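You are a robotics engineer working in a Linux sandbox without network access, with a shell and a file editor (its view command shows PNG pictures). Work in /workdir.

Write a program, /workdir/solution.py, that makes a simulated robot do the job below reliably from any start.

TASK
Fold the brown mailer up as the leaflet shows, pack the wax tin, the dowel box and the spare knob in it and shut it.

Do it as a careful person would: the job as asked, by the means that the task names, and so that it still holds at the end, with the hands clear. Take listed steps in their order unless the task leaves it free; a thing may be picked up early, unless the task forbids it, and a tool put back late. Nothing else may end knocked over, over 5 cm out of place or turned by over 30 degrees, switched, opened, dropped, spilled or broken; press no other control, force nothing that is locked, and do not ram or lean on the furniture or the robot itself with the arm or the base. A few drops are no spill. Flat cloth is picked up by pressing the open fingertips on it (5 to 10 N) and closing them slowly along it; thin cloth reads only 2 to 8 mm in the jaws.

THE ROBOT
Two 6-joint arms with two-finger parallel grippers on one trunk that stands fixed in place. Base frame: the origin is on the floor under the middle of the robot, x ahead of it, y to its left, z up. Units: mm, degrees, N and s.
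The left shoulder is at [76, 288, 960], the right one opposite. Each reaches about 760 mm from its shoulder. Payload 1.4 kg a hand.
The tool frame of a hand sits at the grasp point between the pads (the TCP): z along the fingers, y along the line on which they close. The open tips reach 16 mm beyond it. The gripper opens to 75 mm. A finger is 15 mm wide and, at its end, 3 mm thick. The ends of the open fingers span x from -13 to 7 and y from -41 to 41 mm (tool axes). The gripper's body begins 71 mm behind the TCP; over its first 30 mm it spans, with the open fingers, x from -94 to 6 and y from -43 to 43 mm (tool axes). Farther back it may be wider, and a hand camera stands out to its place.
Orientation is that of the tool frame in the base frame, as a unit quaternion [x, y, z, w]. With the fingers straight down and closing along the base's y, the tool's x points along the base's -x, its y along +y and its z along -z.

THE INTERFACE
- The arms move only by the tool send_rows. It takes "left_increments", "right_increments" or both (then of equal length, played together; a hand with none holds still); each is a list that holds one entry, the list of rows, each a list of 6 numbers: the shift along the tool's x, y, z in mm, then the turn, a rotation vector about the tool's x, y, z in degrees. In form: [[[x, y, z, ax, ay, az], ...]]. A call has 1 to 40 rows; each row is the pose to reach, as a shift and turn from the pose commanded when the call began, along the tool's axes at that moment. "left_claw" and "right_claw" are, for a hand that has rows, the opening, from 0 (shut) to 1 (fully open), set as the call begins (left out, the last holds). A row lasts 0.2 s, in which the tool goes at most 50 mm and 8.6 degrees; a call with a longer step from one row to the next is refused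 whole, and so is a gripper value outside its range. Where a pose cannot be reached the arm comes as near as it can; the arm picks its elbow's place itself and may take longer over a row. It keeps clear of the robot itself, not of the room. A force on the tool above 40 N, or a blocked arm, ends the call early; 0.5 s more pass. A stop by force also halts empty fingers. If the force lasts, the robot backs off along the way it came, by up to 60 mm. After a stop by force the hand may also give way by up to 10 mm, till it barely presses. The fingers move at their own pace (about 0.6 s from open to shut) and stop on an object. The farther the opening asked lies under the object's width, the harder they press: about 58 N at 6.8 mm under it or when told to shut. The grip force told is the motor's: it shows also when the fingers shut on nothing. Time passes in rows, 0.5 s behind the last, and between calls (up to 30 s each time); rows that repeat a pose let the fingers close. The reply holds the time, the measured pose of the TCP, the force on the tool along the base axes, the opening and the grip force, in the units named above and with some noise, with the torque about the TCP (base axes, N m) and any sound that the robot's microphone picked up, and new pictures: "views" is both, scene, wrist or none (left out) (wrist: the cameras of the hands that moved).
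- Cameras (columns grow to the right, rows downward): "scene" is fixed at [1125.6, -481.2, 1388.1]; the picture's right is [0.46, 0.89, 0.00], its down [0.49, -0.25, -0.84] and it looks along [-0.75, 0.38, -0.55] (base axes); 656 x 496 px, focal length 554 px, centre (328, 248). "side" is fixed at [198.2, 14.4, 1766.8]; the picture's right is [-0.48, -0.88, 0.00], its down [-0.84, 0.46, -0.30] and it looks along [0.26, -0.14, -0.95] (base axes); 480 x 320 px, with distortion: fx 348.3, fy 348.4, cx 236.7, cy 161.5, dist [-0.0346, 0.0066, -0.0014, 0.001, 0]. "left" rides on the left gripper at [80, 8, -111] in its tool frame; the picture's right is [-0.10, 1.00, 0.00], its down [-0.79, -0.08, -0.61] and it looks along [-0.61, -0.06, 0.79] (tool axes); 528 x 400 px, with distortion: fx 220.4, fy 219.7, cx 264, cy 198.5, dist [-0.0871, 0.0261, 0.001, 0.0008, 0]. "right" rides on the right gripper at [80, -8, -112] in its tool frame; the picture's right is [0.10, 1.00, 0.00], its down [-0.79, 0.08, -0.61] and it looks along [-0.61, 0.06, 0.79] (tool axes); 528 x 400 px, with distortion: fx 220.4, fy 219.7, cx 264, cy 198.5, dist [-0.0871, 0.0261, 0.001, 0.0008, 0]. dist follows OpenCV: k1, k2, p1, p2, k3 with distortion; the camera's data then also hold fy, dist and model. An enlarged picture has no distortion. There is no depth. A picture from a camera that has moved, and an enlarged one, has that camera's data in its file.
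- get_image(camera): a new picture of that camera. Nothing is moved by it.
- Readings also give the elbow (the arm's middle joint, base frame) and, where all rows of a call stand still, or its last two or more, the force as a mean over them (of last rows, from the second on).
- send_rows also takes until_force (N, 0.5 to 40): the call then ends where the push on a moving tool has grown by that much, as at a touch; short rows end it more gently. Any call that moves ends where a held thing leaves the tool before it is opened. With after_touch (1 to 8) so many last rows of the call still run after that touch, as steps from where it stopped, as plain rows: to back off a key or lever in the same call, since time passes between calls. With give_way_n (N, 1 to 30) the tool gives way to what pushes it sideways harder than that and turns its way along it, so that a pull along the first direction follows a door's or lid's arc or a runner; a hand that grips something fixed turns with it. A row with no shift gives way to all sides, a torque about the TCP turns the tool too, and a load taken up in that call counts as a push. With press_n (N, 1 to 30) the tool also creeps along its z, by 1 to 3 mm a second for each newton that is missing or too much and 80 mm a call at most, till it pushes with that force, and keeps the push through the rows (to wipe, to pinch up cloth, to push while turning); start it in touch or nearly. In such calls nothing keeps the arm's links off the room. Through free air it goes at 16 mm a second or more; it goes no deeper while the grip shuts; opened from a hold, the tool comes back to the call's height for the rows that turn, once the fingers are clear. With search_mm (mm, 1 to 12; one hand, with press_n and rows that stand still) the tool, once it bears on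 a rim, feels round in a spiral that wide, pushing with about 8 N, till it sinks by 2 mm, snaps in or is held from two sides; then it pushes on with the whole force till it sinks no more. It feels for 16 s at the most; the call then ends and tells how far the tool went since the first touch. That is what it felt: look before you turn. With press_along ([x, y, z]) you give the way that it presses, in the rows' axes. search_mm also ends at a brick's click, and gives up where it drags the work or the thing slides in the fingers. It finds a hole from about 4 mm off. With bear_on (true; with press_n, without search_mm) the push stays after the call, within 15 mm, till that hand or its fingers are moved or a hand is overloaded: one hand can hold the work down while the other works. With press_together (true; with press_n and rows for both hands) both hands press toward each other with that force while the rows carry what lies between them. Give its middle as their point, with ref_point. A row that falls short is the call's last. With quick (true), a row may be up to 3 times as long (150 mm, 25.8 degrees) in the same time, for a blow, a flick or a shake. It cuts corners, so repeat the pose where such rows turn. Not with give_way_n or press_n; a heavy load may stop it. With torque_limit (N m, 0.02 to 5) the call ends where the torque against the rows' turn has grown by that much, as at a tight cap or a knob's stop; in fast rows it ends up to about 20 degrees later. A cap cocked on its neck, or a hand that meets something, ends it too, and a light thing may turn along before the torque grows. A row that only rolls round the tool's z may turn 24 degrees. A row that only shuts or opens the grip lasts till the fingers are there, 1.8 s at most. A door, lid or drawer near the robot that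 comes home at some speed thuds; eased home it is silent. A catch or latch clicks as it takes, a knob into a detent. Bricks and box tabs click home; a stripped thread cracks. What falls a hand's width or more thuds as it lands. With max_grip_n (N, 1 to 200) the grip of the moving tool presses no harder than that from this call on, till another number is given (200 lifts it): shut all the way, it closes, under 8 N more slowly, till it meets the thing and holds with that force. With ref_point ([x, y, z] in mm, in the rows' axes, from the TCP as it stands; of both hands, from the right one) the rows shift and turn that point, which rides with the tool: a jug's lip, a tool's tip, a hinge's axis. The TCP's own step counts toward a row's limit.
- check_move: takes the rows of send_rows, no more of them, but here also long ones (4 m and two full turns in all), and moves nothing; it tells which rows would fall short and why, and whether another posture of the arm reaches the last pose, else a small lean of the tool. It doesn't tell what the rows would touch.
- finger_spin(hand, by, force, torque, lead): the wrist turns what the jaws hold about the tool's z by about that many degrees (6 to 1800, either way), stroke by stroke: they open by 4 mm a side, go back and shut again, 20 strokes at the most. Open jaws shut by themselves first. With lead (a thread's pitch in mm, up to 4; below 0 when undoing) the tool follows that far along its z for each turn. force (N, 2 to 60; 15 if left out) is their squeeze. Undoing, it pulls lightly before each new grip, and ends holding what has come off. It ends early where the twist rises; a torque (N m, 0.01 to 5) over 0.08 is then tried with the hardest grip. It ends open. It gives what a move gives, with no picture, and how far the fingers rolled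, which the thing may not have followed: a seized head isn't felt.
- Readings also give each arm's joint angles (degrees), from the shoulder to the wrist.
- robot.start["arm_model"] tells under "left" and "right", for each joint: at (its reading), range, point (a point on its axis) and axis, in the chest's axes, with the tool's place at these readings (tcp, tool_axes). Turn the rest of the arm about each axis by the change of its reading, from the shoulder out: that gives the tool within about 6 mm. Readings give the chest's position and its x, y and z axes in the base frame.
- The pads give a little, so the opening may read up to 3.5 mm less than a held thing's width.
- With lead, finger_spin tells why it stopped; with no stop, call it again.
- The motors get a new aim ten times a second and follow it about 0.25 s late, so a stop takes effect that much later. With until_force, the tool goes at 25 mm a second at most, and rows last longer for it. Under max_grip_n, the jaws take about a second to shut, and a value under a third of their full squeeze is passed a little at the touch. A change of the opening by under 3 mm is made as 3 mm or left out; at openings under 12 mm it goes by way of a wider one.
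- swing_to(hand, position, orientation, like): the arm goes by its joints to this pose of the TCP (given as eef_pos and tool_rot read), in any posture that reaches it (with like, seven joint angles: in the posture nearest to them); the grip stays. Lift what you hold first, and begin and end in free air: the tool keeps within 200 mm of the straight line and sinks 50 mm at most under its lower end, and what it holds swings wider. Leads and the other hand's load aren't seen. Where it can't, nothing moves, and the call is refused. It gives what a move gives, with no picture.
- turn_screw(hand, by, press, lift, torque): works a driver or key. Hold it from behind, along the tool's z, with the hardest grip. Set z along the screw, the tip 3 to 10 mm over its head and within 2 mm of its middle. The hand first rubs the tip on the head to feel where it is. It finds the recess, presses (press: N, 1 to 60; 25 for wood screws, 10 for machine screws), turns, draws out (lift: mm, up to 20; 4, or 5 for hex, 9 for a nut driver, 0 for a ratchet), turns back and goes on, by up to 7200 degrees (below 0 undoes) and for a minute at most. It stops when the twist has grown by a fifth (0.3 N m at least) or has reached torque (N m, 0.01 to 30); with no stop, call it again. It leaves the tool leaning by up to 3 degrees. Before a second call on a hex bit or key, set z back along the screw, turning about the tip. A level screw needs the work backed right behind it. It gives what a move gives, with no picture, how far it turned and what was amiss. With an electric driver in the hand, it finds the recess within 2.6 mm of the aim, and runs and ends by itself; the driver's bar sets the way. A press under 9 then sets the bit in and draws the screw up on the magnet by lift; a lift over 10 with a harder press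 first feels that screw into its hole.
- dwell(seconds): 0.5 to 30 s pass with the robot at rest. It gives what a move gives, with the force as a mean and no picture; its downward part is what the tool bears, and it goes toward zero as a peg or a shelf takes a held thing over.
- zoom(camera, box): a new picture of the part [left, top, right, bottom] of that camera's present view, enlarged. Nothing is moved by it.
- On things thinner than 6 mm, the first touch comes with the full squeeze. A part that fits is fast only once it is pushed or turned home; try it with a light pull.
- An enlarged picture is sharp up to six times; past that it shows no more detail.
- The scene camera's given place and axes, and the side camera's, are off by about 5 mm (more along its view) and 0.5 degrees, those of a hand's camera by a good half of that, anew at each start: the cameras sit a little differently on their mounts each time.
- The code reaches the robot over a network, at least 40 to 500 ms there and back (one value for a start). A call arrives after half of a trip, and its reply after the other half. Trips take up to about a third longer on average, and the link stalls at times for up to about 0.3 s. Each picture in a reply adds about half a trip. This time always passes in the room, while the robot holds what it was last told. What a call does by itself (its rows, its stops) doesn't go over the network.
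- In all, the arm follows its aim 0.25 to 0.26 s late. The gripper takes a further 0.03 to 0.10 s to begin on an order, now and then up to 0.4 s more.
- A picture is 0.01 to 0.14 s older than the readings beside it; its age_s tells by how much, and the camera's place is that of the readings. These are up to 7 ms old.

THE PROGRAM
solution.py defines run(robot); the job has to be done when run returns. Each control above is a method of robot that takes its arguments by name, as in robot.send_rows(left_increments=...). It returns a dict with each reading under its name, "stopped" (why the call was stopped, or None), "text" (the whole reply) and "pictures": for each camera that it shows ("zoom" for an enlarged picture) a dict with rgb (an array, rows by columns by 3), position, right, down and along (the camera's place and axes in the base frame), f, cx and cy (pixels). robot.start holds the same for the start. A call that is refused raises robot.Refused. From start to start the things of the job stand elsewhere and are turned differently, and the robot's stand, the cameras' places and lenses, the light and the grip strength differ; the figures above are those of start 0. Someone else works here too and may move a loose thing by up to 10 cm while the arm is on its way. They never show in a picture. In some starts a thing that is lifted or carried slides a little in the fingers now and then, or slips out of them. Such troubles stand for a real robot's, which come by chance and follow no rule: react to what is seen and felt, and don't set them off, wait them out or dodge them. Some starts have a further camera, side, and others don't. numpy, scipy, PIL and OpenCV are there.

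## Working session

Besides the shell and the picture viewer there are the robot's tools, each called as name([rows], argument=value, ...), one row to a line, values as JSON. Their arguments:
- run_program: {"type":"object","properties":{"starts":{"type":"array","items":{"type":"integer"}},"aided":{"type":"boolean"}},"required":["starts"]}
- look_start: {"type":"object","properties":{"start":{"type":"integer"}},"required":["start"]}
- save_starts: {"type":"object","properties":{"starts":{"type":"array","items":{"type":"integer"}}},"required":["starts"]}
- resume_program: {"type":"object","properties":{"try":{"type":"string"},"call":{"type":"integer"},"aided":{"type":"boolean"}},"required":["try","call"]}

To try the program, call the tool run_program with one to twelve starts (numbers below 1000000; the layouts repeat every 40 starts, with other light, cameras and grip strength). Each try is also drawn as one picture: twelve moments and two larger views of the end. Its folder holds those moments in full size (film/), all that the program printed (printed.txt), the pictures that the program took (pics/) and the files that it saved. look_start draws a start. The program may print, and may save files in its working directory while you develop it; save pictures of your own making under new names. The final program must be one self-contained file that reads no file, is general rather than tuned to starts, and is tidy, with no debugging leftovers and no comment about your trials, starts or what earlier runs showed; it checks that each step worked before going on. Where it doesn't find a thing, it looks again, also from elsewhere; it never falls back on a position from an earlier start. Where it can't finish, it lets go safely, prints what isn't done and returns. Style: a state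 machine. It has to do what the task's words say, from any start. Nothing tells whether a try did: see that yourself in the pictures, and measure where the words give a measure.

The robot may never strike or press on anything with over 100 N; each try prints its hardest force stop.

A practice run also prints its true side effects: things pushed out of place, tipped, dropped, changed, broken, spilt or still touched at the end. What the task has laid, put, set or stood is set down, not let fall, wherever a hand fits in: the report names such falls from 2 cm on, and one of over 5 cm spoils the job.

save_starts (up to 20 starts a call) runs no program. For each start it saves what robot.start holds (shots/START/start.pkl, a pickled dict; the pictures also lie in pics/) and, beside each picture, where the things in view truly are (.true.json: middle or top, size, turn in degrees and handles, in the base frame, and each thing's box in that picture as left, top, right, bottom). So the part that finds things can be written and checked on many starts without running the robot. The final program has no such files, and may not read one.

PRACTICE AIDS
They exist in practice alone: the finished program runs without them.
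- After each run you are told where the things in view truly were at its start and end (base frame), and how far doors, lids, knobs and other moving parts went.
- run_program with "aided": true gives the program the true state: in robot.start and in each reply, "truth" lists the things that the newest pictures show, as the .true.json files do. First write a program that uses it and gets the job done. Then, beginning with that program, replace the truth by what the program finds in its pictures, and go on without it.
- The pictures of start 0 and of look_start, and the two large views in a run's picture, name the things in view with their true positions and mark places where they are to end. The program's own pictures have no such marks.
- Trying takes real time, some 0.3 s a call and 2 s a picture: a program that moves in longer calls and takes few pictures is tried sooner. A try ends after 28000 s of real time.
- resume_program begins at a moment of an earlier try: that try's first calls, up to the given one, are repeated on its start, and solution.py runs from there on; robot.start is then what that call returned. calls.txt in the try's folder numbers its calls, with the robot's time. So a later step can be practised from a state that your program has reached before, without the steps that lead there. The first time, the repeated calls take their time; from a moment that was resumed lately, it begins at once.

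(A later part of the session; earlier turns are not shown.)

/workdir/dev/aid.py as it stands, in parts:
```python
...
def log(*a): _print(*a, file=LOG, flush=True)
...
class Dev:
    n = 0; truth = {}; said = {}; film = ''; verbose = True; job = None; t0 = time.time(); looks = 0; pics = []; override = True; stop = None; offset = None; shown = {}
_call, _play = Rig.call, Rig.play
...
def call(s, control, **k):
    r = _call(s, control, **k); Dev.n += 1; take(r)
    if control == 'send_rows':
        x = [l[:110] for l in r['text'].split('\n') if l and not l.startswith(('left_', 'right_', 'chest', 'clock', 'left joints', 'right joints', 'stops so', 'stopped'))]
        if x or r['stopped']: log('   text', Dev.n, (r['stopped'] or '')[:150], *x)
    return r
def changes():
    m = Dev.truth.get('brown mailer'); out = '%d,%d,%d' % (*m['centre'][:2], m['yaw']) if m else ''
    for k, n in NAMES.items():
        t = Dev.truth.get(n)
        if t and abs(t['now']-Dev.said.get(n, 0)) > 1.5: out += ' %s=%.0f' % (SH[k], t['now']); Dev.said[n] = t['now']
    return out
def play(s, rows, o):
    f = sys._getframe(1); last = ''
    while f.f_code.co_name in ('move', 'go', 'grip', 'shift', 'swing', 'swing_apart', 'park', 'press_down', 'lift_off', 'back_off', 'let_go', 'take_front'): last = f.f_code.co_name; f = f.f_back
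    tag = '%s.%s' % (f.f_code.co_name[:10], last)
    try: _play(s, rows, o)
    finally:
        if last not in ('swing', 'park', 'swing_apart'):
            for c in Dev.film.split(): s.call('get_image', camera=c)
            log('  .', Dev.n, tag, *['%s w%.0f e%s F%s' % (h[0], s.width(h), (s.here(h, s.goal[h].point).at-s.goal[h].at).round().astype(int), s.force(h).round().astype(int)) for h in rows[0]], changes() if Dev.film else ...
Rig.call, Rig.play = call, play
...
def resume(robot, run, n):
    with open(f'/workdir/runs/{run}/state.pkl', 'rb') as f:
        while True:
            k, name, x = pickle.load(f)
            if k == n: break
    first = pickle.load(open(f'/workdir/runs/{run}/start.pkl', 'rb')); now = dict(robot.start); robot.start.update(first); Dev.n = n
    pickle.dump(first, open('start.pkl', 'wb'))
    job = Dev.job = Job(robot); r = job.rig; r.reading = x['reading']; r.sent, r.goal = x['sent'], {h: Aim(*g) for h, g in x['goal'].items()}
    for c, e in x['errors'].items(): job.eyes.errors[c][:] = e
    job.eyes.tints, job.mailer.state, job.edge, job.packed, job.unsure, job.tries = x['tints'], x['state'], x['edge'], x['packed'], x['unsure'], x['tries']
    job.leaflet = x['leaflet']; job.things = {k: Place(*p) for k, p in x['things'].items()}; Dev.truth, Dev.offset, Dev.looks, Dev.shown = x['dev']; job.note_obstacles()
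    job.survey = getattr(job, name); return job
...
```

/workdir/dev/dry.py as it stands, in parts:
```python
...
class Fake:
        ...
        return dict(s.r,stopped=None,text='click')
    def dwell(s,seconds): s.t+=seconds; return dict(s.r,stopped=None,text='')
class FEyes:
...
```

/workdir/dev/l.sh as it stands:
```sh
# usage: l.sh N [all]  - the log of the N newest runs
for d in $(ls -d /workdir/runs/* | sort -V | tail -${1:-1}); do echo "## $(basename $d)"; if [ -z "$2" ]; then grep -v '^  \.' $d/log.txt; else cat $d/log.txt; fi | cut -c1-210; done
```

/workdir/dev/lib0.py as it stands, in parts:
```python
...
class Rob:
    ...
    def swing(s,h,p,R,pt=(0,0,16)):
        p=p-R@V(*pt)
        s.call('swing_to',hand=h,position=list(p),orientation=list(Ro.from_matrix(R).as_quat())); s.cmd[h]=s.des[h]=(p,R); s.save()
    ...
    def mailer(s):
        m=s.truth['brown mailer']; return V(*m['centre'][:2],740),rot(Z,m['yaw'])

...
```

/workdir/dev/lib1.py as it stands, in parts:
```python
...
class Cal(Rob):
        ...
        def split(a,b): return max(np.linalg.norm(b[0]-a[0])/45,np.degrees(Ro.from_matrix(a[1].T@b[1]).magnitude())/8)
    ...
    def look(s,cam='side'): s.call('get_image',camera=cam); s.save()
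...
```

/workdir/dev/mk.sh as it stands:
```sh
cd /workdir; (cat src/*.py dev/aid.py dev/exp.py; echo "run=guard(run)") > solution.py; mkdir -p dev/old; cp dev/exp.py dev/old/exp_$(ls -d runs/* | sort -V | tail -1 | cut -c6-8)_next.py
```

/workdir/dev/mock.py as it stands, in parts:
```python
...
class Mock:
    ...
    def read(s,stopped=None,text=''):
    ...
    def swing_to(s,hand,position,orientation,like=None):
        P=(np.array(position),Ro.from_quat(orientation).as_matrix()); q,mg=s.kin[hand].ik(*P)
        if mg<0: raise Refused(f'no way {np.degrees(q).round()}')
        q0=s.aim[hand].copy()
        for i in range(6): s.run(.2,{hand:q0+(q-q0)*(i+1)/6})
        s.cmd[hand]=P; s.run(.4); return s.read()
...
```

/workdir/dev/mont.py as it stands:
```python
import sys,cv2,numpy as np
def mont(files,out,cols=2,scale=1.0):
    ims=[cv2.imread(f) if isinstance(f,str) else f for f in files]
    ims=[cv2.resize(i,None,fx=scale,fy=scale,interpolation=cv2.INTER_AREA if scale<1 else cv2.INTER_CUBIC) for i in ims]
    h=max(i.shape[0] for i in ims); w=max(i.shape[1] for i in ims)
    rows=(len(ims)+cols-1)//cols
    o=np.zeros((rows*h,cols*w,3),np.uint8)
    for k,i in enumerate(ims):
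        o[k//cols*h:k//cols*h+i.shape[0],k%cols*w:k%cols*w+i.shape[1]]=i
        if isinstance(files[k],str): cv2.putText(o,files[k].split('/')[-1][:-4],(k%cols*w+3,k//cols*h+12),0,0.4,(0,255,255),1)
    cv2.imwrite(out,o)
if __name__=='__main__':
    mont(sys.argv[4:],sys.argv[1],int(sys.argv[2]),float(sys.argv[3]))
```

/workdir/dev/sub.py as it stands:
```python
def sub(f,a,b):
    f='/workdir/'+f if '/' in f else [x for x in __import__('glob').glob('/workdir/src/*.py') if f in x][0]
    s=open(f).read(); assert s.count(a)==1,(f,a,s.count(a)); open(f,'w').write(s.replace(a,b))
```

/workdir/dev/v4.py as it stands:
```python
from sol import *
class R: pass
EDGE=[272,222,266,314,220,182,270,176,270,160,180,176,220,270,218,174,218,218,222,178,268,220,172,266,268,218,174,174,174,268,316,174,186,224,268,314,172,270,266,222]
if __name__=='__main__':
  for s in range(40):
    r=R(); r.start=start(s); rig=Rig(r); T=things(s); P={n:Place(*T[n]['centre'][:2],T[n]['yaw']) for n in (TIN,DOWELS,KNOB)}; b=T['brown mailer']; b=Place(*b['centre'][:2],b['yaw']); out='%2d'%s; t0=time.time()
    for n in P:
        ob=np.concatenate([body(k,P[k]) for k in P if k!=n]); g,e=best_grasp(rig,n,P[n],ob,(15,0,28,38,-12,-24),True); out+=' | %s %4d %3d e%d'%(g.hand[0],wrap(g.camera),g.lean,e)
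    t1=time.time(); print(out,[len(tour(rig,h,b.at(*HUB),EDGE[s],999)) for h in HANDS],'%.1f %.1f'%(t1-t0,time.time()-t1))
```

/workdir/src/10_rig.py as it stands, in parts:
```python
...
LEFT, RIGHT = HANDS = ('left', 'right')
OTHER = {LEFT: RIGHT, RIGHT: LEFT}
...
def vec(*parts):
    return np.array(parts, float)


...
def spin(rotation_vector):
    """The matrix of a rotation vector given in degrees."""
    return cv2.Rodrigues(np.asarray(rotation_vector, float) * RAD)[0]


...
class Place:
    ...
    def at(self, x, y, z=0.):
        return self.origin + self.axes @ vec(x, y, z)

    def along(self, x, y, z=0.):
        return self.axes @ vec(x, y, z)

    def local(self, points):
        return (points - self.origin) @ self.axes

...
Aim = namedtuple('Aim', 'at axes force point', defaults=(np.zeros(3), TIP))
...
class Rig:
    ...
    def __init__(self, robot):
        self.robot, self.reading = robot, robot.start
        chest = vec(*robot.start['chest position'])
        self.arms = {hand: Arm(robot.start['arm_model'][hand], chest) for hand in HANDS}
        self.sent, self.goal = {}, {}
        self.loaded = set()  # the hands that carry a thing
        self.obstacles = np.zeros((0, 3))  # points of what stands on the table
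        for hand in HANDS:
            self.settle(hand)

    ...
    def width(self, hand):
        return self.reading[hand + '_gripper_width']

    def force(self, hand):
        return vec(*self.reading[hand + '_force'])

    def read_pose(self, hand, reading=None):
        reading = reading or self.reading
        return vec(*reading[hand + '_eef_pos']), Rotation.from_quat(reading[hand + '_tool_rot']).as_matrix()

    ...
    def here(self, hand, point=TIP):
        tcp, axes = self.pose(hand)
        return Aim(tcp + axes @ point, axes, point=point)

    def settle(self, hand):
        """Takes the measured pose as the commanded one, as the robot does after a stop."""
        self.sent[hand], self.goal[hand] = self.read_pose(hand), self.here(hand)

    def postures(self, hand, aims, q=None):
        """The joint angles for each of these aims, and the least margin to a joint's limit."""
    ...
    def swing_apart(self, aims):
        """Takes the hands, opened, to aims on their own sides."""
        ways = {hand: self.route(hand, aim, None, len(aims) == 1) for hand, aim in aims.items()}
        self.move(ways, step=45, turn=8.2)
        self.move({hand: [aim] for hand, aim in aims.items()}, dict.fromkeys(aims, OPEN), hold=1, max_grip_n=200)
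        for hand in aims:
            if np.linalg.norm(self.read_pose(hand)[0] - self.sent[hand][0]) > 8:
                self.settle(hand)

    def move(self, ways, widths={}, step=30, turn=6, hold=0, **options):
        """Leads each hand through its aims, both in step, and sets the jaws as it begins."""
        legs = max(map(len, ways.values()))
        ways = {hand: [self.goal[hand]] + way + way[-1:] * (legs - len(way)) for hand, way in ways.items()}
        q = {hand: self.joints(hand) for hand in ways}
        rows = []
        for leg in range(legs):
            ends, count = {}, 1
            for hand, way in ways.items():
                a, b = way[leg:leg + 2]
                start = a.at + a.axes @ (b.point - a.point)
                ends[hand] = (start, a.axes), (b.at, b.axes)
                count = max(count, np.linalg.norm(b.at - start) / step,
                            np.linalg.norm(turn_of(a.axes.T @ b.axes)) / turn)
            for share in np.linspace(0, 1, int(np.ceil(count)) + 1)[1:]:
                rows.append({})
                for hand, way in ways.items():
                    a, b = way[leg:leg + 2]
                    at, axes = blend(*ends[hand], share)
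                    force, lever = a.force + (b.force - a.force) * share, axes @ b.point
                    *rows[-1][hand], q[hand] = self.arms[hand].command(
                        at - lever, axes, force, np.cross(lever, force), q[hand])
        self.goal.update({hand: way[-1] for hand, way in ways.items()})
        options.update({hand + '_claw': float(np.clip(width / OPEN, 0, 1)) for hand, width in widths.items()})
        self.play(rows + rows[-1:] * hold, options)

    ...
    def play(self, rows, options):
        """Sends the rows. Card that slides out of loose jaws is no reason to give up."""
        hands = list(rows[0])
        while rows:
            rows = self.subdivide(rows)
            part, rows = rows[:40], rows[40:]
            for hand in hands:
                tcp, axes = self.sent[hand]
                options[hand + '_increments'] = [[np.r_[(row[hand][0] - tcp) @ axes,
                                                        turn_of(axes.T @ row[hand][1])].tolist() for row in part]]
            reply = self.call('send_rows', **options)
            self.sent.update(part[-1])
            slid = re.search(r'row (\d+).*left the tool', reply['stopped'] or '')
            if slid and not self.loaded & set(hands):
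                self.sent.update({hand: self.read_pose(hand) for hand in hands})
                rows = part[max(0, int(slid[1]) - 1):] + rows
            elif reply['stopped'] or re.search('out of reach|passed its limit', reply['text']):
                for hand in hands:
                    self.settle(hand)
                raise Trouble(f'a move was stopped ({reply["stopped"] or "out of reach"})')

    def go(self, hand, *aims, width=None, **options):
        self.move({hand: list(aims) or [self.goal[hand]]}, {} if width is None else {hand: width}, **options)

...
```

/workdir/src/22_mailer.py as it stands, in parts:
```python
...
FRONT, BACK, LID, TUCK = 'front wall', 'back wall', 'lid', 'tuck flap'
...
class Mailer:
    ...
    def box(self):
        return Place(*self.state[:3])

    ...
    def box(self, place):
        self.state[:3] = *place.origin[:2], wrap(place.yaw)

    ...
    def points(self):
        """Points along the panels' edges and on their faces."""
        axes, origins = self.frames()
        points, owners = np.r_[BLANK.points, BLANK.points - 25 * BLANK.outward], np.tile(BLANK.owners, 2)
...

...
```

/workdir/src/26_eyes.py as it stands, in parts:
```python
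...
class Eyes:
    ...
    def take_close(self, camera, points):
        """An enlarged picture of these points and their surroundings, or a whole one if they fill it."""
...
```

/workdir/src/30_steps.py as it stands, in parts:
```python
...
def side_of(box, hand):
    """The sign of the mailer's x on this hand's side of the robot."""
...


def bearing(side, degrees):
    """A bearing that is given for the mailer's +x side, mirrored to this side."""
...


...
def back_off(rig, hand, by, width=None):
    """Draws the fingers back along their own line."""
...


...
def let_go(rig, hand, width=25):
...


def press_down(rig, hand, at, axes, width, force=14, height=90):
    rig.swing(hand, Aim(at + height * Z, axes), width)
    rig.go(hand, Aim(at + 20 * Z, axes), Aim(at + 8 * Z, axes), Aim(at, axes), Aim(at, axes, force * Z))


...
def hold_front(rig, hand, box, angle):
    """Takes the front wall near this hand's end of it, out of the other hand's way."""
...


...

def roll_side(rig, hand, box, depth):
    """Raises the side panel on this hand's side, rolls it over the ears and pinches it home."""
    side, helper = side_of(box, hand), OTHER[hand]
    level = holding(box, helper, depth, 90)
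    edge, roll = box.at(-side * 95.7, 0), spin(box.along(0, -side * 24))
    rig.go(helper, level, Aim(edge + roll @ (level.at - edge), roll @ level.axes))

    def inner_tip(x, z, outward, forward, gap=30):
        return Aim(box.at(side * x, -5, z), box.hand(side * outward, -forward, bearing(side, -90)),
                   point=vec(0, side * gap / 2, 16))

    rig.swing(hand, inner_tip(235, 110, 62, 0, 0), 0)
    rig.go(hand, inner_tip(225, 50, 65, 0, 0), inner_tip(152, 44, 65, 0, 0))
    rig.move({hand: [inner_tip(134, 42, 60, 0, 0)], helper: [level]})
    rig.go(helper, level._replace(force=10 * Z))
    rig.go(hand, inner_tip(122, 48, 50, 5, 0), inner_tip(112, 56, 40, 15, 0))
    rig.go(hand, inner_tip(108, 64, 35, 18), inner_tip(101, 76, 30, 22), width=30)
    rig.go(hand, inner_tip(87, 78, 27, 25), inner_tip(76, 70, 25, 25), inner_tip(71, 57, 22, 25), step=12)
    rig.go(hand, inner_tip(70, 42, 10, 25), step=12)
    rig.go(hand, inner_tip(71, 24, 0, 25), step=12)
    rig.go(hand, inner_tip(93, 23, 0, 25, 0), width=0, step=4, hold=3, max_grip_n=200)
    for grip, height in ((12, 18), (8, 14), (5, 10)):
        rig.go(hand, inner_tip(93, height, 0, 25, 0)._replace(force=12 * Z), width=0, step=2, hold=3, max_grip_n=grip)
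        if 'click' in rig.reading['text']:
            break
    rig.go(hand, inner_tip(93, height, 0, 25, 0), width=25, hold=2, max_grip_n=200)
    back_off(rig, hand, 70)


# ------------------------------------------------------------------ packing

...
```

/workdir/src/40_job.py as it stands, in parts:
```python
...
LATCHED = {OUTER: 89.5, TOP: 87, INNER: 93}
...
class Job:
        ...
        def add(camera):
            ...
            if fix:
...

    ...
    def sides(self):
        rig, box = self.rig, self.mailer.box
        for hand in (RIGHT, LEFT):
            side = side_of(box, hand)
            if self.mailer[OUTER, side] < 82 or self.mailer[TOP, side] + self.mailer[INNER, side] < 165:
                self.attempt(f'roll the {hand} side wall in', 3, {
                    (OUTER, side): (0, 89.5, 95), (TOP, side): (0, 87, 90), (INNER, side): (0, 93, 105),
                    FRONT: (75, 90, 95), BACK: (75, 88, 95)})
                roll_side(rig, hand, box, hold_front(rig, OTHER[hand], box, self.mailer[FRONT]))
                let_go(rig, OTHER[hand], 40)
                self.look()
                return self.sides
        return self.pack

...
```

```bash
cd /workdir/dev; python - <<'E'
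from sub import sub
sub('dev/aid.py','''    try: _play(s, rows, o)
    finally:
        if last not in ('swing', 'park', 'swing_apart'):
            for c in Dev.film.split(): s.call('get_image', camera=c)
''','''    if Dev.film and len(rows) > Dev.chunk and last not in ('swing', 'park', 'swing_apart') and o.get('max_grip_n') is None:
        for k in range(0, len(rows), Dev.chunk):
            _play(s, rows[k:k + Dev.chunk], o)
            if k + Dev.chunk < len(rows):
                shoot(s); log('  .', Dev.n, ' ', *['%s w%.0f %s F%s' % (h[0], s.width(h), Dev.job.mailer.box.local(s.here(h, s.goal[h].point).at).round().astype(int), s.force(h).round().astype(int)) for h in rows[0]], changes())
        rows = []; hands = [h for h in HANDS if h + '_increments' in o]
    else: hands = list(rows[0])
    try: rows and _play(s, rows, o)
    finally:
        if last not in ('swing', 'park', 'swing_apart'):
            shoot(s)
''')
sub('dev/aid.py',"s.force(h).round().astype(int)) for h in rows[0]], changes() if Dev.film else '')","s.force(h).round().astype(int)) for h in hands], changes() if Dev.film else '')")
sub('dev/aid.py','def play(s, rows, o):','''def shoot(s):
    for c in Dev.film.split():
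        take = Dev.job.eyes.develop; Dev.job.eyes.develop = lambda c, p: cv2.imwrite('f%d_%s.jpg' % (Dev.n, c), p['rgb'][..., ::-1])
        try: Dev.job.eyes.take_close(c, Dev.focus(Dev.job))
        finally: del Dev.job.eyes.develop
def play(s, rows, o):''')
sub('dev/aid.py',"n = 0; truth","chunk = 4; focus = lambda job: job.mailer.points(); n = 0; truth")
sub('10_','''                count = max(count, np.linalg.norm(b.at - start) / step,
''','''                count = max(count, np.linalg.norm(b.at - start) / step, np.linalg.norm(b.force - a.force) / 7,
''')
sub('10_','''        for hand in aims:
            if np.linalg.norm(self.read_pose(hand)[0] - self.sent[hand][0]) > 8:
                self.settle(hand)
''','''        for hand in self.adrift & set(aims):
            tcp, axes = self.sent[hand]
            self.call('swing_to', hand=hand, position=tcp.tolist(), like=list(self.reading[hand + '_joint angles']),
                      orientation=Rotation.from_matrix(axes).as_quat().tolist())
            self.adrift.discard(hand)
''')
sub('10_','''        self.sent[hand], self.goal[hand] = self.read_pose(hand), self.here(hand)
''','''        self.sent[hand], self.goal[hand] = self.read_pose(hand), self.here(hand)
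        self.adrift.add(hand)
''')
sub('10_','''        self.loaded = set()''','''        self.adrift = set()  # the hands whose commanded pose is only known roughly
        self.loaded = set()''')
sub('10_','''                self.sent.update({hand: self.read_pose(hand) for hand in hands})
''','''                self.sent.update({hand: self.read_pose(hand) for hand in hands})
                self.adrift.update(hands)
''')
sub('30_','''    rig.go(hand, Aim(at + 20 * Z, axes), Aim(at + 8 * Z, axes), Aim(at, axes), Aim(at, axes, force * Z))
''','''    rig.go(hand, *[Aim(at + gap * Z, axes) for gap in (20, 9, 4, 0)], Aim(at, axes, force * Z))
''')
sub('dev/dry.py',"    def dwell(s,seconds)","    def swing_to(s,**k): return dict(s.r,stopped=None,text='')\n    def dwell(s,seconds)")
sub('dev/aid.py',"    job.leaflet = x","    r.adrift = set(); job.leaflet = x")
E
cd ..; cat > dev/exp.py <<'E'
def run(robot):
    job = resume(robot, '060_start3', 328); rig = job.rig; box = job.mailer.box
    depth = hold_front(rig, LEFT, box, job.mailer[FRONT])
    Dev.film = 'left side'; Dev.focus = lambda job: np.array([box.at(60, -40, 0), box.at(150, 40, 70), box.at(150, -40, 70)])
    roll_side(rig, RIGHT, box, depth)
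E
sh dev/mk.sh
```

```text
(no output)
```

resume_program(try="060_start3", call=328, aided=true)

```text
start 3: the program ran to its end; ended at 781 s after 62 calls; force stops 0; side effects: care box front is still touched; care box right inner is still touched; picture: runs/061_start3/film.png
truly, at the start (base frame, mm): brown mailer middle [489.0, -19.0, 741.0], turned -82.0 degrees; wax tin middle [566.0, 342.0, 750.0], turned -134.0 degrees; brown mailer inside top [493.0, -18.0, 742.0], turned -82.0 degrees; dowel box middle [570.0, -324.0, 750.0], turned -114.0 degrees; spare knob middle [504.0, -441.0, 751.0], turned 94.0 degrees; brown mailer left front ear middle [392.0, 86.0, 741.0], turned to -0.0 degrees (shut 90.0, open 0.0); brown mailer left outer wall middle [472.0, 103.0, 741.0], turned to 0.0 degrees (shut 90.0, open 0.0); brown mailer left wall top middle [468.0, 132.0, 741.0], turned to 0.0 degrees (shut 90.0, open 0.0); brown mailer front wall middle [408.0, -31.0, 741.0], turned to 0.0 degrees (shut 90.0, open 0.0); brown mailer right front ear middle [426.0, -147.0, 741.0], turned to -0.0 degrees (shut 90.0, open 0.0); brown mailer left inner wall middle [463.0, 161.0, 741.0], turned to 0.0 degrees (shut 90.0, open 0.0); brown mailer right wall top middle [511.0, -169.0, 741.0], turned to 0.0 degrees (shut 90.0, open 0.0); brown mailer right inner wall middle [515.0, -198.0, 741.0], turned to 0.0 degrees (shut 90.0, open 0.0); brown mailer right outer wall middle [507.0, -140.0, 741.0], turned to 0.0 degrees (shut 90.0, open 0.0); brown mailer left back ear middle [553.0, 110.0, 741.0], turned to 0.0 degrees (shut 90.0, open 0.0); brown mailer back wall middle [572.0, -7.0, 741.0], turned to -0.0 degrees (shut 90.0, open 0.0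)
truly, at the end (base frame, mm): brown mailer middle [412.0, -3.0, 741.0], turned -91.0 degrees; wax tin middle [429.0, 441.0, 750.0], turned -133.0 degrees; brown mailer inside top [416.0, -3.0, 742.0], turned -91.0 degrees; dowel box middle [392.0, -488.0, 750.0], turned -135.0 degrees; spare knob middle [504.0, -441.0, 751.0], turned 94.0 degrees; brown mailer left front ear middle [382.0, 90.0, 766.0], turned to 92.4 degrees (shut 90.0, open 0.0); brown mailer right inner wall middle [410.0, -106.0, 799.0], turned to 68.2 degrees (shut 90.0, open 0.0); brown mailer right front ear middle [379.0, -96.0, 766.0], turned to 89.5 degrees (shut 90.0, open 0.0); brown mailer front wall middle [356.0, -2.0, 768.0], turned to 90.0 degrees (shut 90.0, open 0.0); brown mailer right wall top middle [410.0, -131.0, 787.0], turned to 37.7 degrees (shut 90.0, open 0.0); brown mailer right outer wall middle [410.0, -115.0, 763.0], turned to 54.0 degrees (shut 90.0, open 0.0); brown mailer left outer wall middle [414.0, 119.0, 746.0], turned to 10.5 degrees (shut 90.0, open 0.0); brown mailer right back ear middle [445.0, -98.0, 769.0], turned to 88.4 degrees (shut 90.0, open 0.0); brown mailer left back ear middle [448.0, 89.0, 769.0], turned to 90.5 degrees (shut 90.0, open 0.0); brown mailer right lid wing middle [472.0, -111.0, 852.0], turned to 19.7 degrees (shut 90.0, open 0.0); brown mailer left wall top middle [414.0, 148.0, 751.0], turned to -0.0 degrees (shut 90.0, open 0.0)
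truly, parts that move: brown mailer left front ear turns from 90 (shut) to 0 (open) degrees: -0 at the start, -18.8 to 156.1 on the way, 92.4 at the end; brown mailer left outer wall turns from 90 (shut) to 0 (open) degrees: 0 at the start, -0.1 to 24.1 on the way, 10.5 at the end; brown mailer left wall top turns from 90 (shut) to 0 (open) degrees: 0 at the start, 0 to 0 on the way, -0 at the end; brown mailer front wall turns from 90 (shut) to 0 (open) degrees: 0 at the start, -25.5 to 149.1 on the way, 90 at the end; brown mailer right front ear turns from 90 (shut) to 0 (open) degrees: -0 at the start, -18.8 to 155.6 on the way, 89.5 at the end; brown mailer left inner wall turns from 90 (shut) to 0 (open) degrees: 0 at the start, 0 to 0.1 on the way, 0 at the end; brown mailer right wall top turns from 90 (shut) to 0 (open) degrees: 0 at the start, -1.3 to 69.8 on the way, 37.7 at the end; brown mailer right inner wall turns from 90 (shut) to 0 (open) degrees: 0 at the start, -1.5 to 117.1 on the way, 68.2 at the end
```

```bash
cd /workdir && sh dev/l.sh 1 all
```

```text
## 061_start3
  . 329 hold_front.take_front l w55 e[0 0 1] F[-1  0  0] 
  . 330 hold_front.take_front l w55 e[0 0 0] F[-2  2  0] 
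  . 331 hold_front.take_front l w2 e[0 1 0] F[0 0 0] 
  . 332 hold_front.take_front l w2 e[0 1 1] F[-2  1 10] 
  . 335   l w2 [-67 -55  41] F[0 1 9] 412,2,-91 fw=90 bw=84 rfe=93 rbe=90 rlw=20 lfe=92 lbe=91 low=18
  . 338 roll_side.go l w2 e[1 0 1] F[0 1 6] 412,6,-91 low=24
  . 342   r w0 [201  -7  47] F[ 1 -1 -2] 412,6,-91
  . 345 roll_side.go r w0 e[-1 -1  0] F[ 2 -2 -2] 412,6,-91
  . 348 roll_side.move r w0 e[-1 -2 -3] F[ 0 -1 -1] l w2 e[ 0 -1  1] F[-2  2  2] 412,-4,-91 row=46 low=11
  . 351 roll_side.go l w2 e[0 1 0] F[-1 -1 10] 412,-4,-91
  . 354   r w0 [117  -6  51] F[ 2 -1 -1] 412,-3,-91 row=70
  . 357 roll_side.go r w0 e[-2 -3 -3] F[ 1 -1 -2] 412,-3,-91 row=72
  . 360 roll_side.go r w30 e[-1 -2 -2] F[ 2 -1  0] 412,-3,-91 row=87 rwt=2
  . 363   r w30 [82 -7 67] F[-1 -4  0] 412,-3,-91 rfe=96 rbe=94 row=91 rwt=52 riw=12
  . 366 roll_side.go r w30 e[ 0 -2  1] F[-1 -2  3] 412,-3,-91 rfe=98 rbe=98 rwt=70 riw=27
  . 369 roll_side.go r w30 e[3 2 2] F[-2 -1  2] 412,-3,-91 rfe=94 rbe=94 rwt=65 riw=59
  . 372 roll_side.go r w30 e[3 3 2] F[0 0 2] 412,-3,-91 bw=81 rfe=93 rbe=92 rwt=62 riw=84
  . 375 roll_side.go r w6 e[ 3 -1  1] F[-1 -2  4] 412,-3,-91 rfe=90 rbe=90 riw=117
  . 378 roll_side.go r w6 e[-1 -1  2] F[ 0  0 17] 412,-3,-91 rwt=66 riw=114
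  . 381 roll_side.go r w6 e[-1 -2  0] F[ 1  0 11] 412,-3,-91
  . 384 roll_side.go r w6 e[-2 -2 -1] F[2 1 6] 412,-3,-91 rwt=68 riw=112
  . 387 roll_side.go r w25 e[-2  0 -1] F[0 0 0] 412,-3,-91 rwt=60 riw=109
  . 390 roll_side.back_off r w25 e[ 0  0 -2] F[1 0 0] 412,-3,-91 rbe=88 row=54 rwt=38 riw=68
END n390 t780 real956
```

```bash
cd /workdir; ls runs/061_start3/*.jpg | tr '\n' ' '; grep -l "click" runs/*/log.txt
```

```text
runs/061_start3/f334_left.jpg runs/061_start3/f335_side.jpg runs/061_start3/f337_left.jpg runs/061_start3/f338_side.jpg runs/061_start3/f341_left.jpg runs/061_start3/f342_side.jpg runs/061_start3/f344_left.jpg runs/061_start3/f345_side.jpg runs/061_start3/f347_left.jpg runs/061_start3/f348_side.jpg runs/061_start3/f350_left.jpg runs/061_start3/f351_side.jpg runs/061_start3/f353_left.jpg runs/061_start3/f354_side.jpg runs/061_start3/f356_left.jpg runs/061_start3/f357_side.jpg runs/061_start3/f359_left.jpg runs/061_start3/f360_side.jpg runs/061_start3/f362_left.jpg runs/061_start3/f363_side.jpg runs/061_start3/f365_left.jpg runs/061_start3/f366_side.jpg runs/061_start3/f368_left.jpg runs/061_start3/f369_side.jpg runs/061_start3/f371_left.jpg runs/061_start3/f372_side.jpg runs/061_start3/f374_left.jpg runs/061_start3/f375_side.jpg runs/061_start3/f377_left.jpg runs/061_start3/f378_side.jpg runs/061_start3/f380_left.jpg runs/061_start3/f381_side.jpg runs/061_start3/f383_left.jpg runs/061_start3/f384_side.jpg runs/061_start3/f386_left.jpg runs/061_start3/f387_side.jpg runs/061_start3/f389_left.jpg runs/061_start3/f390_side.jpg runs/047_start9/log.txt
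runs/049_start9/log.txt
runs/050_start9/log.txt
```

```bash
cd /workdir/runs/061_start3 && python ../../dev/mont.py /tmp/a.png 3 0.8 f364_left.jpg f370_left.jpg f382_left.jpg f365_side.jpg f371_side.jpg f383_side.jpg
```

```text
[ WARN:0@0.009] global loadsave.cpp:275 findDecoder imread_('f364_left.jpg'): can't open/read file: check file path/integrity
[ WARN:0@0.009] global loadsave.cpp:275 findDecoder imread_('f370_left.jpg'): can't open/read file: check file path/integrity
[ WARN:0@0.009] global loadsave.cpp:275 findDecoder imread_('f382_left.jpg'): can't open/read file: check file path/integrity
[ WARN:0@0.009] global loadsave.cpp:275 findDecoder imread_('f365_side.jpg'): can't open/read file: check file path/integrity
[ WARN:0@0.009] global loadsave.cpp:275 findDecoder imread_('f371_side.jpg'): can't open/read file: check file path/integrity
[ WARN:0@0.009] global loadsave.cpp:275 findDecoder imread_('f383_side.jpg'): can't open/read file: check file path/integrity
Traceback (most recent call last):
  File "/workdir/runs/061_start3/../../dev/mont.py", line 13, in <module>
    mont(sys.argv[4:],sys.argv[1],int(sys.argv[2]),float(sys.argv[3]))
    ~~~~^^^^^^^^^^^^^^^^^^^^^^^^^^^^^^^^^^^^^^^^^^^^^^^^^^^^^^^^^^^^^^
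  File "/workdir/runs/061_start3/../../dev/mont.py", line 4, in mont
    ims=[cv2.resize(i,None,fx=scale,fy=scale,interpolation=cv2.INTER_AREA if scale<1 else cv2.INTER_CUBIC) for i in ims]
         ~~~~~~~~~~^^^^^^^^^^^^^^^^^^^^^^^^^^^^^^^^^^^^^^^^^^^^^^^^^^^^^^^^^^^^^^^^^^^^^^^^^^^^^^^^^^^^^^^
cv2.error: OpenCV(4.12.0) /io/opencv/modules/imgproc/src/resize.cpp:4208: error: (-215:Assertion failed) !ssize.empty() in function 'resize'
```

View /tmp/a.png

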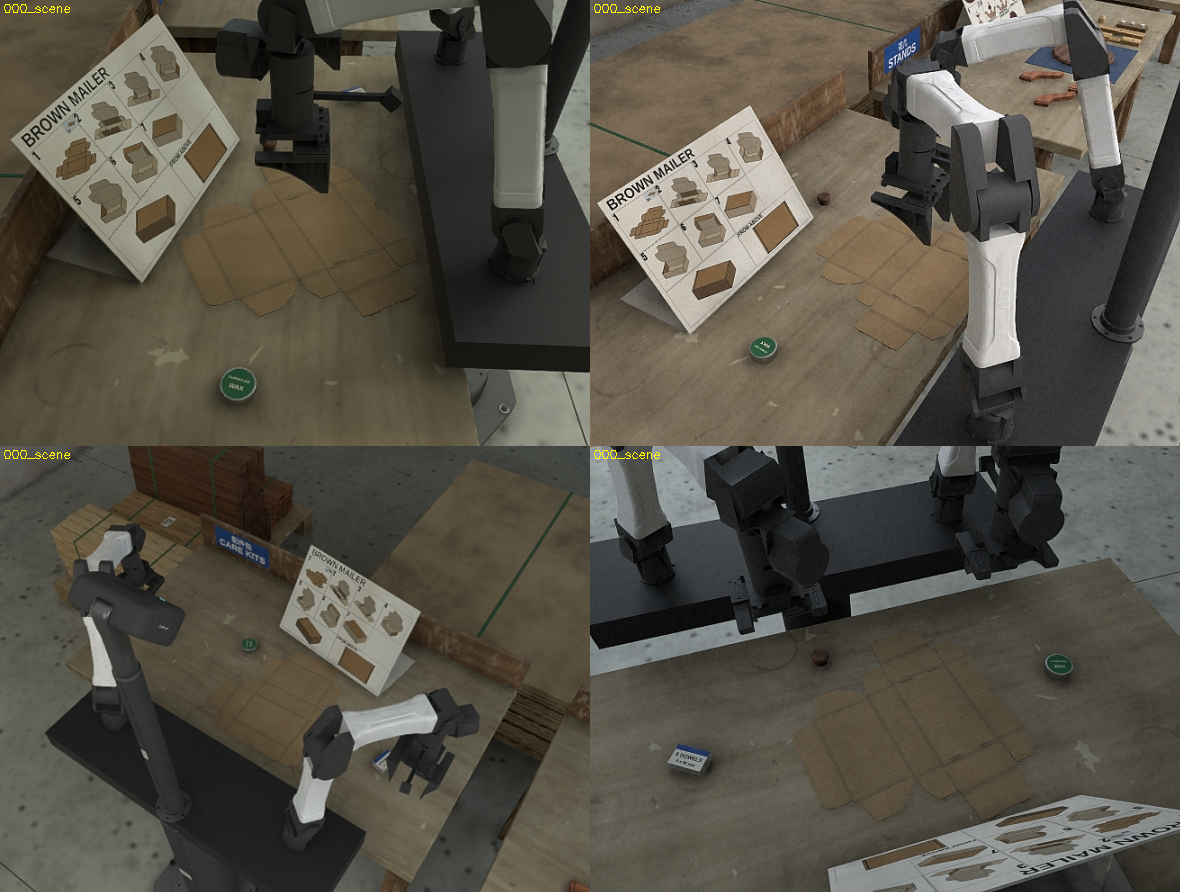

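```bash
cd /workdir/runs/061_start3 && python ../../dev/mont.py /tmp/a.png 3 0.7 f365_left.jpg f371_left.jpg f383_left.jpg f366_side.jpg f372_side.jpg f384_side.jpg; grep -B14 -A2 "click" ../050_start9/log.txt | cut -c1-200 | head -40
```

```text
289 run.go l w6 e[0 1 2] F[-3  1  7] 395,-1,741,-94 lbe=90 bw~87 low=90 lwt=73 rfe=90 liw=107 riw=93 lfe=90 rwt=87 fw=90 rbe=90 row=90 rlw~3
290 LOOK 395,-1,741,-94 lbe=90 bw~87 low=90 lwt=73 rfe=90 liw=107 riw=93 lfe=90 rwt=87 fw=90 rbe=90 row=90 rlw~3
90.3 72.8 107.4 bottom 91.29 2.40 11.9
   text  heard: click, click
291 run.go l w6 e[-2  2  1] F[-1  0 16] 395,-1,741,-94 lwt=88 liw=93
90.0 87.7 92.8 bottom 91.37 1.19
```

View /tmp/a.png

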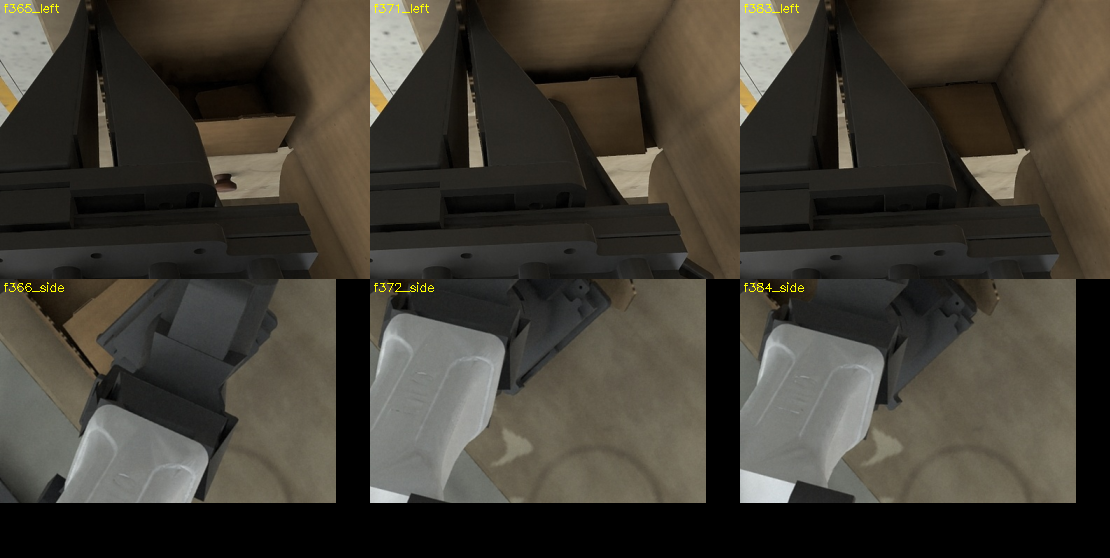

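```bash
cd /workdir/dev; python - <<'E'
from sub import sub
s=open('/workdir/src/30_steps.py').read()
a=s.index("def roll_side"); b=s.index("# ------------------------------------------------------------------ packing")
s=s[:a]+'''def hold_side(rig, hand, box):
    """Pinches both ears on this hand's side at once, or the wall that holds them, and presses them down."""
    side = side_of(box, hand)
    astride = lambda z, force=0: Aim(box.at(side * 93.4, 5, z), box.hand(0, -32, bearing(side, -90)), force * Z)
    rig.swing(hand, astride(95), 44)
    rig.go(hand, astride(65), astride(18))
    rig.grip(hand, 0)
    rig.go(hand, astride(13, 6), hold=1)
    rig.goal[hand] = astride(box.local(rig.here(hand).at)[2], 6)


def roll_side(rig, hand, box):
    """Raises the side panel on this hand's side, rolls it over the ears and pinches it home."""
    side, helper = side_of(box, hand), OTHER[hand]
    level = rig.goal[helper]
    edge, roll = box.at(-side * 95.7, 0), spin(box.along(0, -side * 24))
    rig.go(helper, Aim(edge + roll @ (level.at - edge), roll @ level.axes, level.force))

    def inner_tip(x, z, outward, forward, gap=30):
        return Aim(box.at(side * x, -7, z), box.hand(side * outward, -forward, bearing(side, -90)),
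                   point=vec(0, side * gap / 2, 16))

    rig.swing(hand, inner_tip(235, 110, 62, 0, 0), 0)
    rig.go(hand, inner_tip(225, 50, 65, 0, 0), inner_tip(152, 44, 65, 0, 0))
    rig.move({hand: [inner_tip(134, 42, 60, 0, 0)], helper: [level]})
    rig.go(hand, inner_tip(122, 48, 50, 8, 0), inner_tip(112, 56, 40, 18, 0))
    rig.go(hand, inner_tip(108, 64, 35, 22), inner_tip(101, 76, 30, 28), width=30)
    rig.go(hand, inner_tip(87, 78, 27, 30), inner_tip(76, 70, 25, 30), inner_tip(71, 57, 22, 30), step=12)
    rig.go(hand, inner_tip(70, 42, 10, 30), step=12)
    rig.go(hand, inner_tip(71, 24, 0, 30), step=12)
    rig.go(hand, inner_tip(93, 23, 0, 30, 0), width=0, step=4, hold=3, max_grip_n=200)
    for grip, height in ((12, 18), (8, 14), (5, 10)):
        if 'click' in rig.reading['text']:
            break
        rig.go(hand, inner_tip(93, height, 0, 30, 0)._replace(force=12 * Z), width=0, step=2, hold=3, max_grip_n=grip)
    rig.go(hand, rig.goal[hand]._replace(force=np.zeros(3)), width=25, hold=2, max_grip_n=200)
    back_off(rig, hand, 70)


'''+s[b:]
open('/workdir/src/30_steps.py','w').write(s)
sub('40_','''                roll_side(rig, hand, box, hold_front(rig, OTHER[hand], box, self.mailer[FRONT]))
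''','''                hold_side(rig, OTHER[hand], box)
                roll_side(rig, hand, box)
''')
E
cd ..; cat > dev/exp.py <<'E'
def run(robot):
    job = resume(robot, '060_start3', 328); rig = job.rig; box = job.mailer.box
    Dev.film = 'scene'; Dev.chunk = 6
    for hand in (RIGHT, LEFT):
        hold_side(rig, OTHER[hand], box)
        Dev.film = 'scene ' + OTHER[hand]
        roll_side(rig, hand, box)
        Dev.film = 'scene'
        let_go(rig, OTHER[hand], 30)
        job.unsure = {(k, side_of(box, hand)): (0, v, 105) for k, v in LATCHED.items()}; job.look(); box = job.mailer.box
E
sh dev/mk.sh
```

```text
(no output)
```

resume_program(try="060_start3", call=328, aided=true)

```text
start 3: the program ran to its end; ended at 802 s after 70 calls; force stops 0; side effects: care box right front ear is still touched; care box right dust is still touched; picture: runs/062_start3/film.png
truly, at the start (base frame, mm): brown mailer middle [489.0, -19.0, 741.0], turned -82.0 degrees; wax tin middle [566.0, 342.0, 750.0], turned -134.0 degrees; brown mailer inside top [493.0, -18.0, 742.0], turned -82.0 degrees; dowel box middle [570.0, -324.0, 750.0], turned -114.0 degrees; spare knob middle [504.0, -441.0, 751.0], turned 94.0 degrees; brown mailer left front ear middle [392.0, 86.0, 741.0], turned to -0.0 degrees (shut 90.0, open 0.0); brown mailer left outer wall middle [472.0, 103.0, 741.0], turned to 0.0 degrees (shut 90.0, open 0.0); brown mailer left wall top middle [468.0, 132.0, 741.0], turned to 0.0 degrees (shut 90.0, open 0.0); brown mailer front wall middle [408.0, -31.0, 741.0], turned to 0.0 degrees (shut 90.0, open 0.0); brown mailer right front ear middle [426.0, -147.0, 741.0], turned to -0.0 degrees (shut 90.0, open 0.0); brown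 mailer left inner wall middle [463.0, 161.0, 741.0], turned to 0.0 degrees (shut 90.0, open 0.0); brown mailer right wall top middle [511.0, -169.0, 741.0], turned to 0.0 degrees (shut 90.0, open 0.0); brown mailer right inner wall middle [515.0, -198.0, 741.0], turned to 0.0 degrees (shut 90.0, open 0.0); brown mailer right outer wall middle [507.0, -140.0, 741.0], turned to 0.0 degrees (shut 90.0, open 0.0); brown mailer left back ear middle [553.0, 110.0, 741.0], turned to 0.0 degrees (shut 90.0, open 0.0); brown mailer back wall middle [572.0, -7.0, 741.0], turned to -0.0 degrees (shut 90.0, open 0.0)
truly, at the end (base frame, mm): brown mailer middle [425.0, 55.0, 780.0], turned -94.0 degrees; wax tin middle [429.0, 441.0, 750.0], turned -133.0 degrees; brown mailer inside top [429.0, 54.0, 781.0], turned -94.0 degrees; dowel box middle [392.0, -488.0, 750.0], turned -135.0 degrees; spare knob middle [504.0, -441.0, 751.0], turned 94.0 degrees; brown mailer right outer wall middle [417.0, -59.0, 747.0], turned to 37.7 degrees (shut 90.0, open 0.0); brown mailer right front ear middle [384.0, -43.0, 765.0], turned to 79.6 degrees (shut 90.0, open 0.0); brown mailer right wall top middle [415.0, -87.0, 755.0], turned to 13.6 degrees (shut 90.0, open 0.0); brown mailer right back ear middle [462.0, -47.0, 772.0], turned to 89.5 degrees (shut 90.0, open 0.0); brown mailer right inner wall middle [414.0, -112.0, 768.0], turned to 1.2 degrees (shut 90.0, open 0.0); brown mailer right lid wing middle [475.0, -79.0, 838.0], turned to 67.3 degrees (shut 90.0, open 0.0); brown mailer front wall middle [366.0, 48.0, 804.0], turned to 84.7 degrees (shut 90.0, open 0.0); brown mailer back wall middle [491.0, 40.0, 803.0], turned to 65.9 degrees (shut 90.0, open 0.0); brown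 mailer lid middle [499.0, 7.0, 875.0], turned to 24.9 degrees (shut 90.0, open 0.0); brown mailer left front ear middle [396.0, 130.0, 843.0], turned to 92.8 degrees (shut 90.0, open 0.0); brown mailer tuck flap middle [497.0, -25.0, 947.0], turned to -1.2 degrees (shut 90.0, open 0.0)
truly, parts that move: brown mailer left front ear turns from 90 (shut) to 0 (open) degrees: -0 at the start, -0 to 96.5 on the way, 92.8 at the end; brown mailer left outer wall turns from 90 (shut) to 0 (open) degrees: 0 at the start, 0 to 23 on the way, 9.4 at the end; brown mailer left wall top turns from 90 (shut) to 0 (open) degrees: 0 at the start, 0 to 0 on the way, -0 at the end; brown mailer front wall turns from 90 (shut) to 0 (open) degrees: 0 at the start, 0 to 89.4 on the way, 84.7 at the end; brown mailer right front ear turns from 90 (shut) to 0 (open) degrees: -0 at the start, -0 to 119 on the way, 79.6 at the end; brown mailer left inner wall turns from 90 (shut) to 0 (open) degrees: 0 at the start, 0 to 0 on the way, 0 at the end; brown mailer right wall top turns from 90 (shut) to 0 (open) degrees: 0 at the start, -0.8 to 31.8 on the way, 13.6 at the end; brown mailer right inner wall turns from 90 (shut) to 0 (open) degrees: 0 at the start, -0.9 to 9.2 on the way, 1.2 at the end
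```

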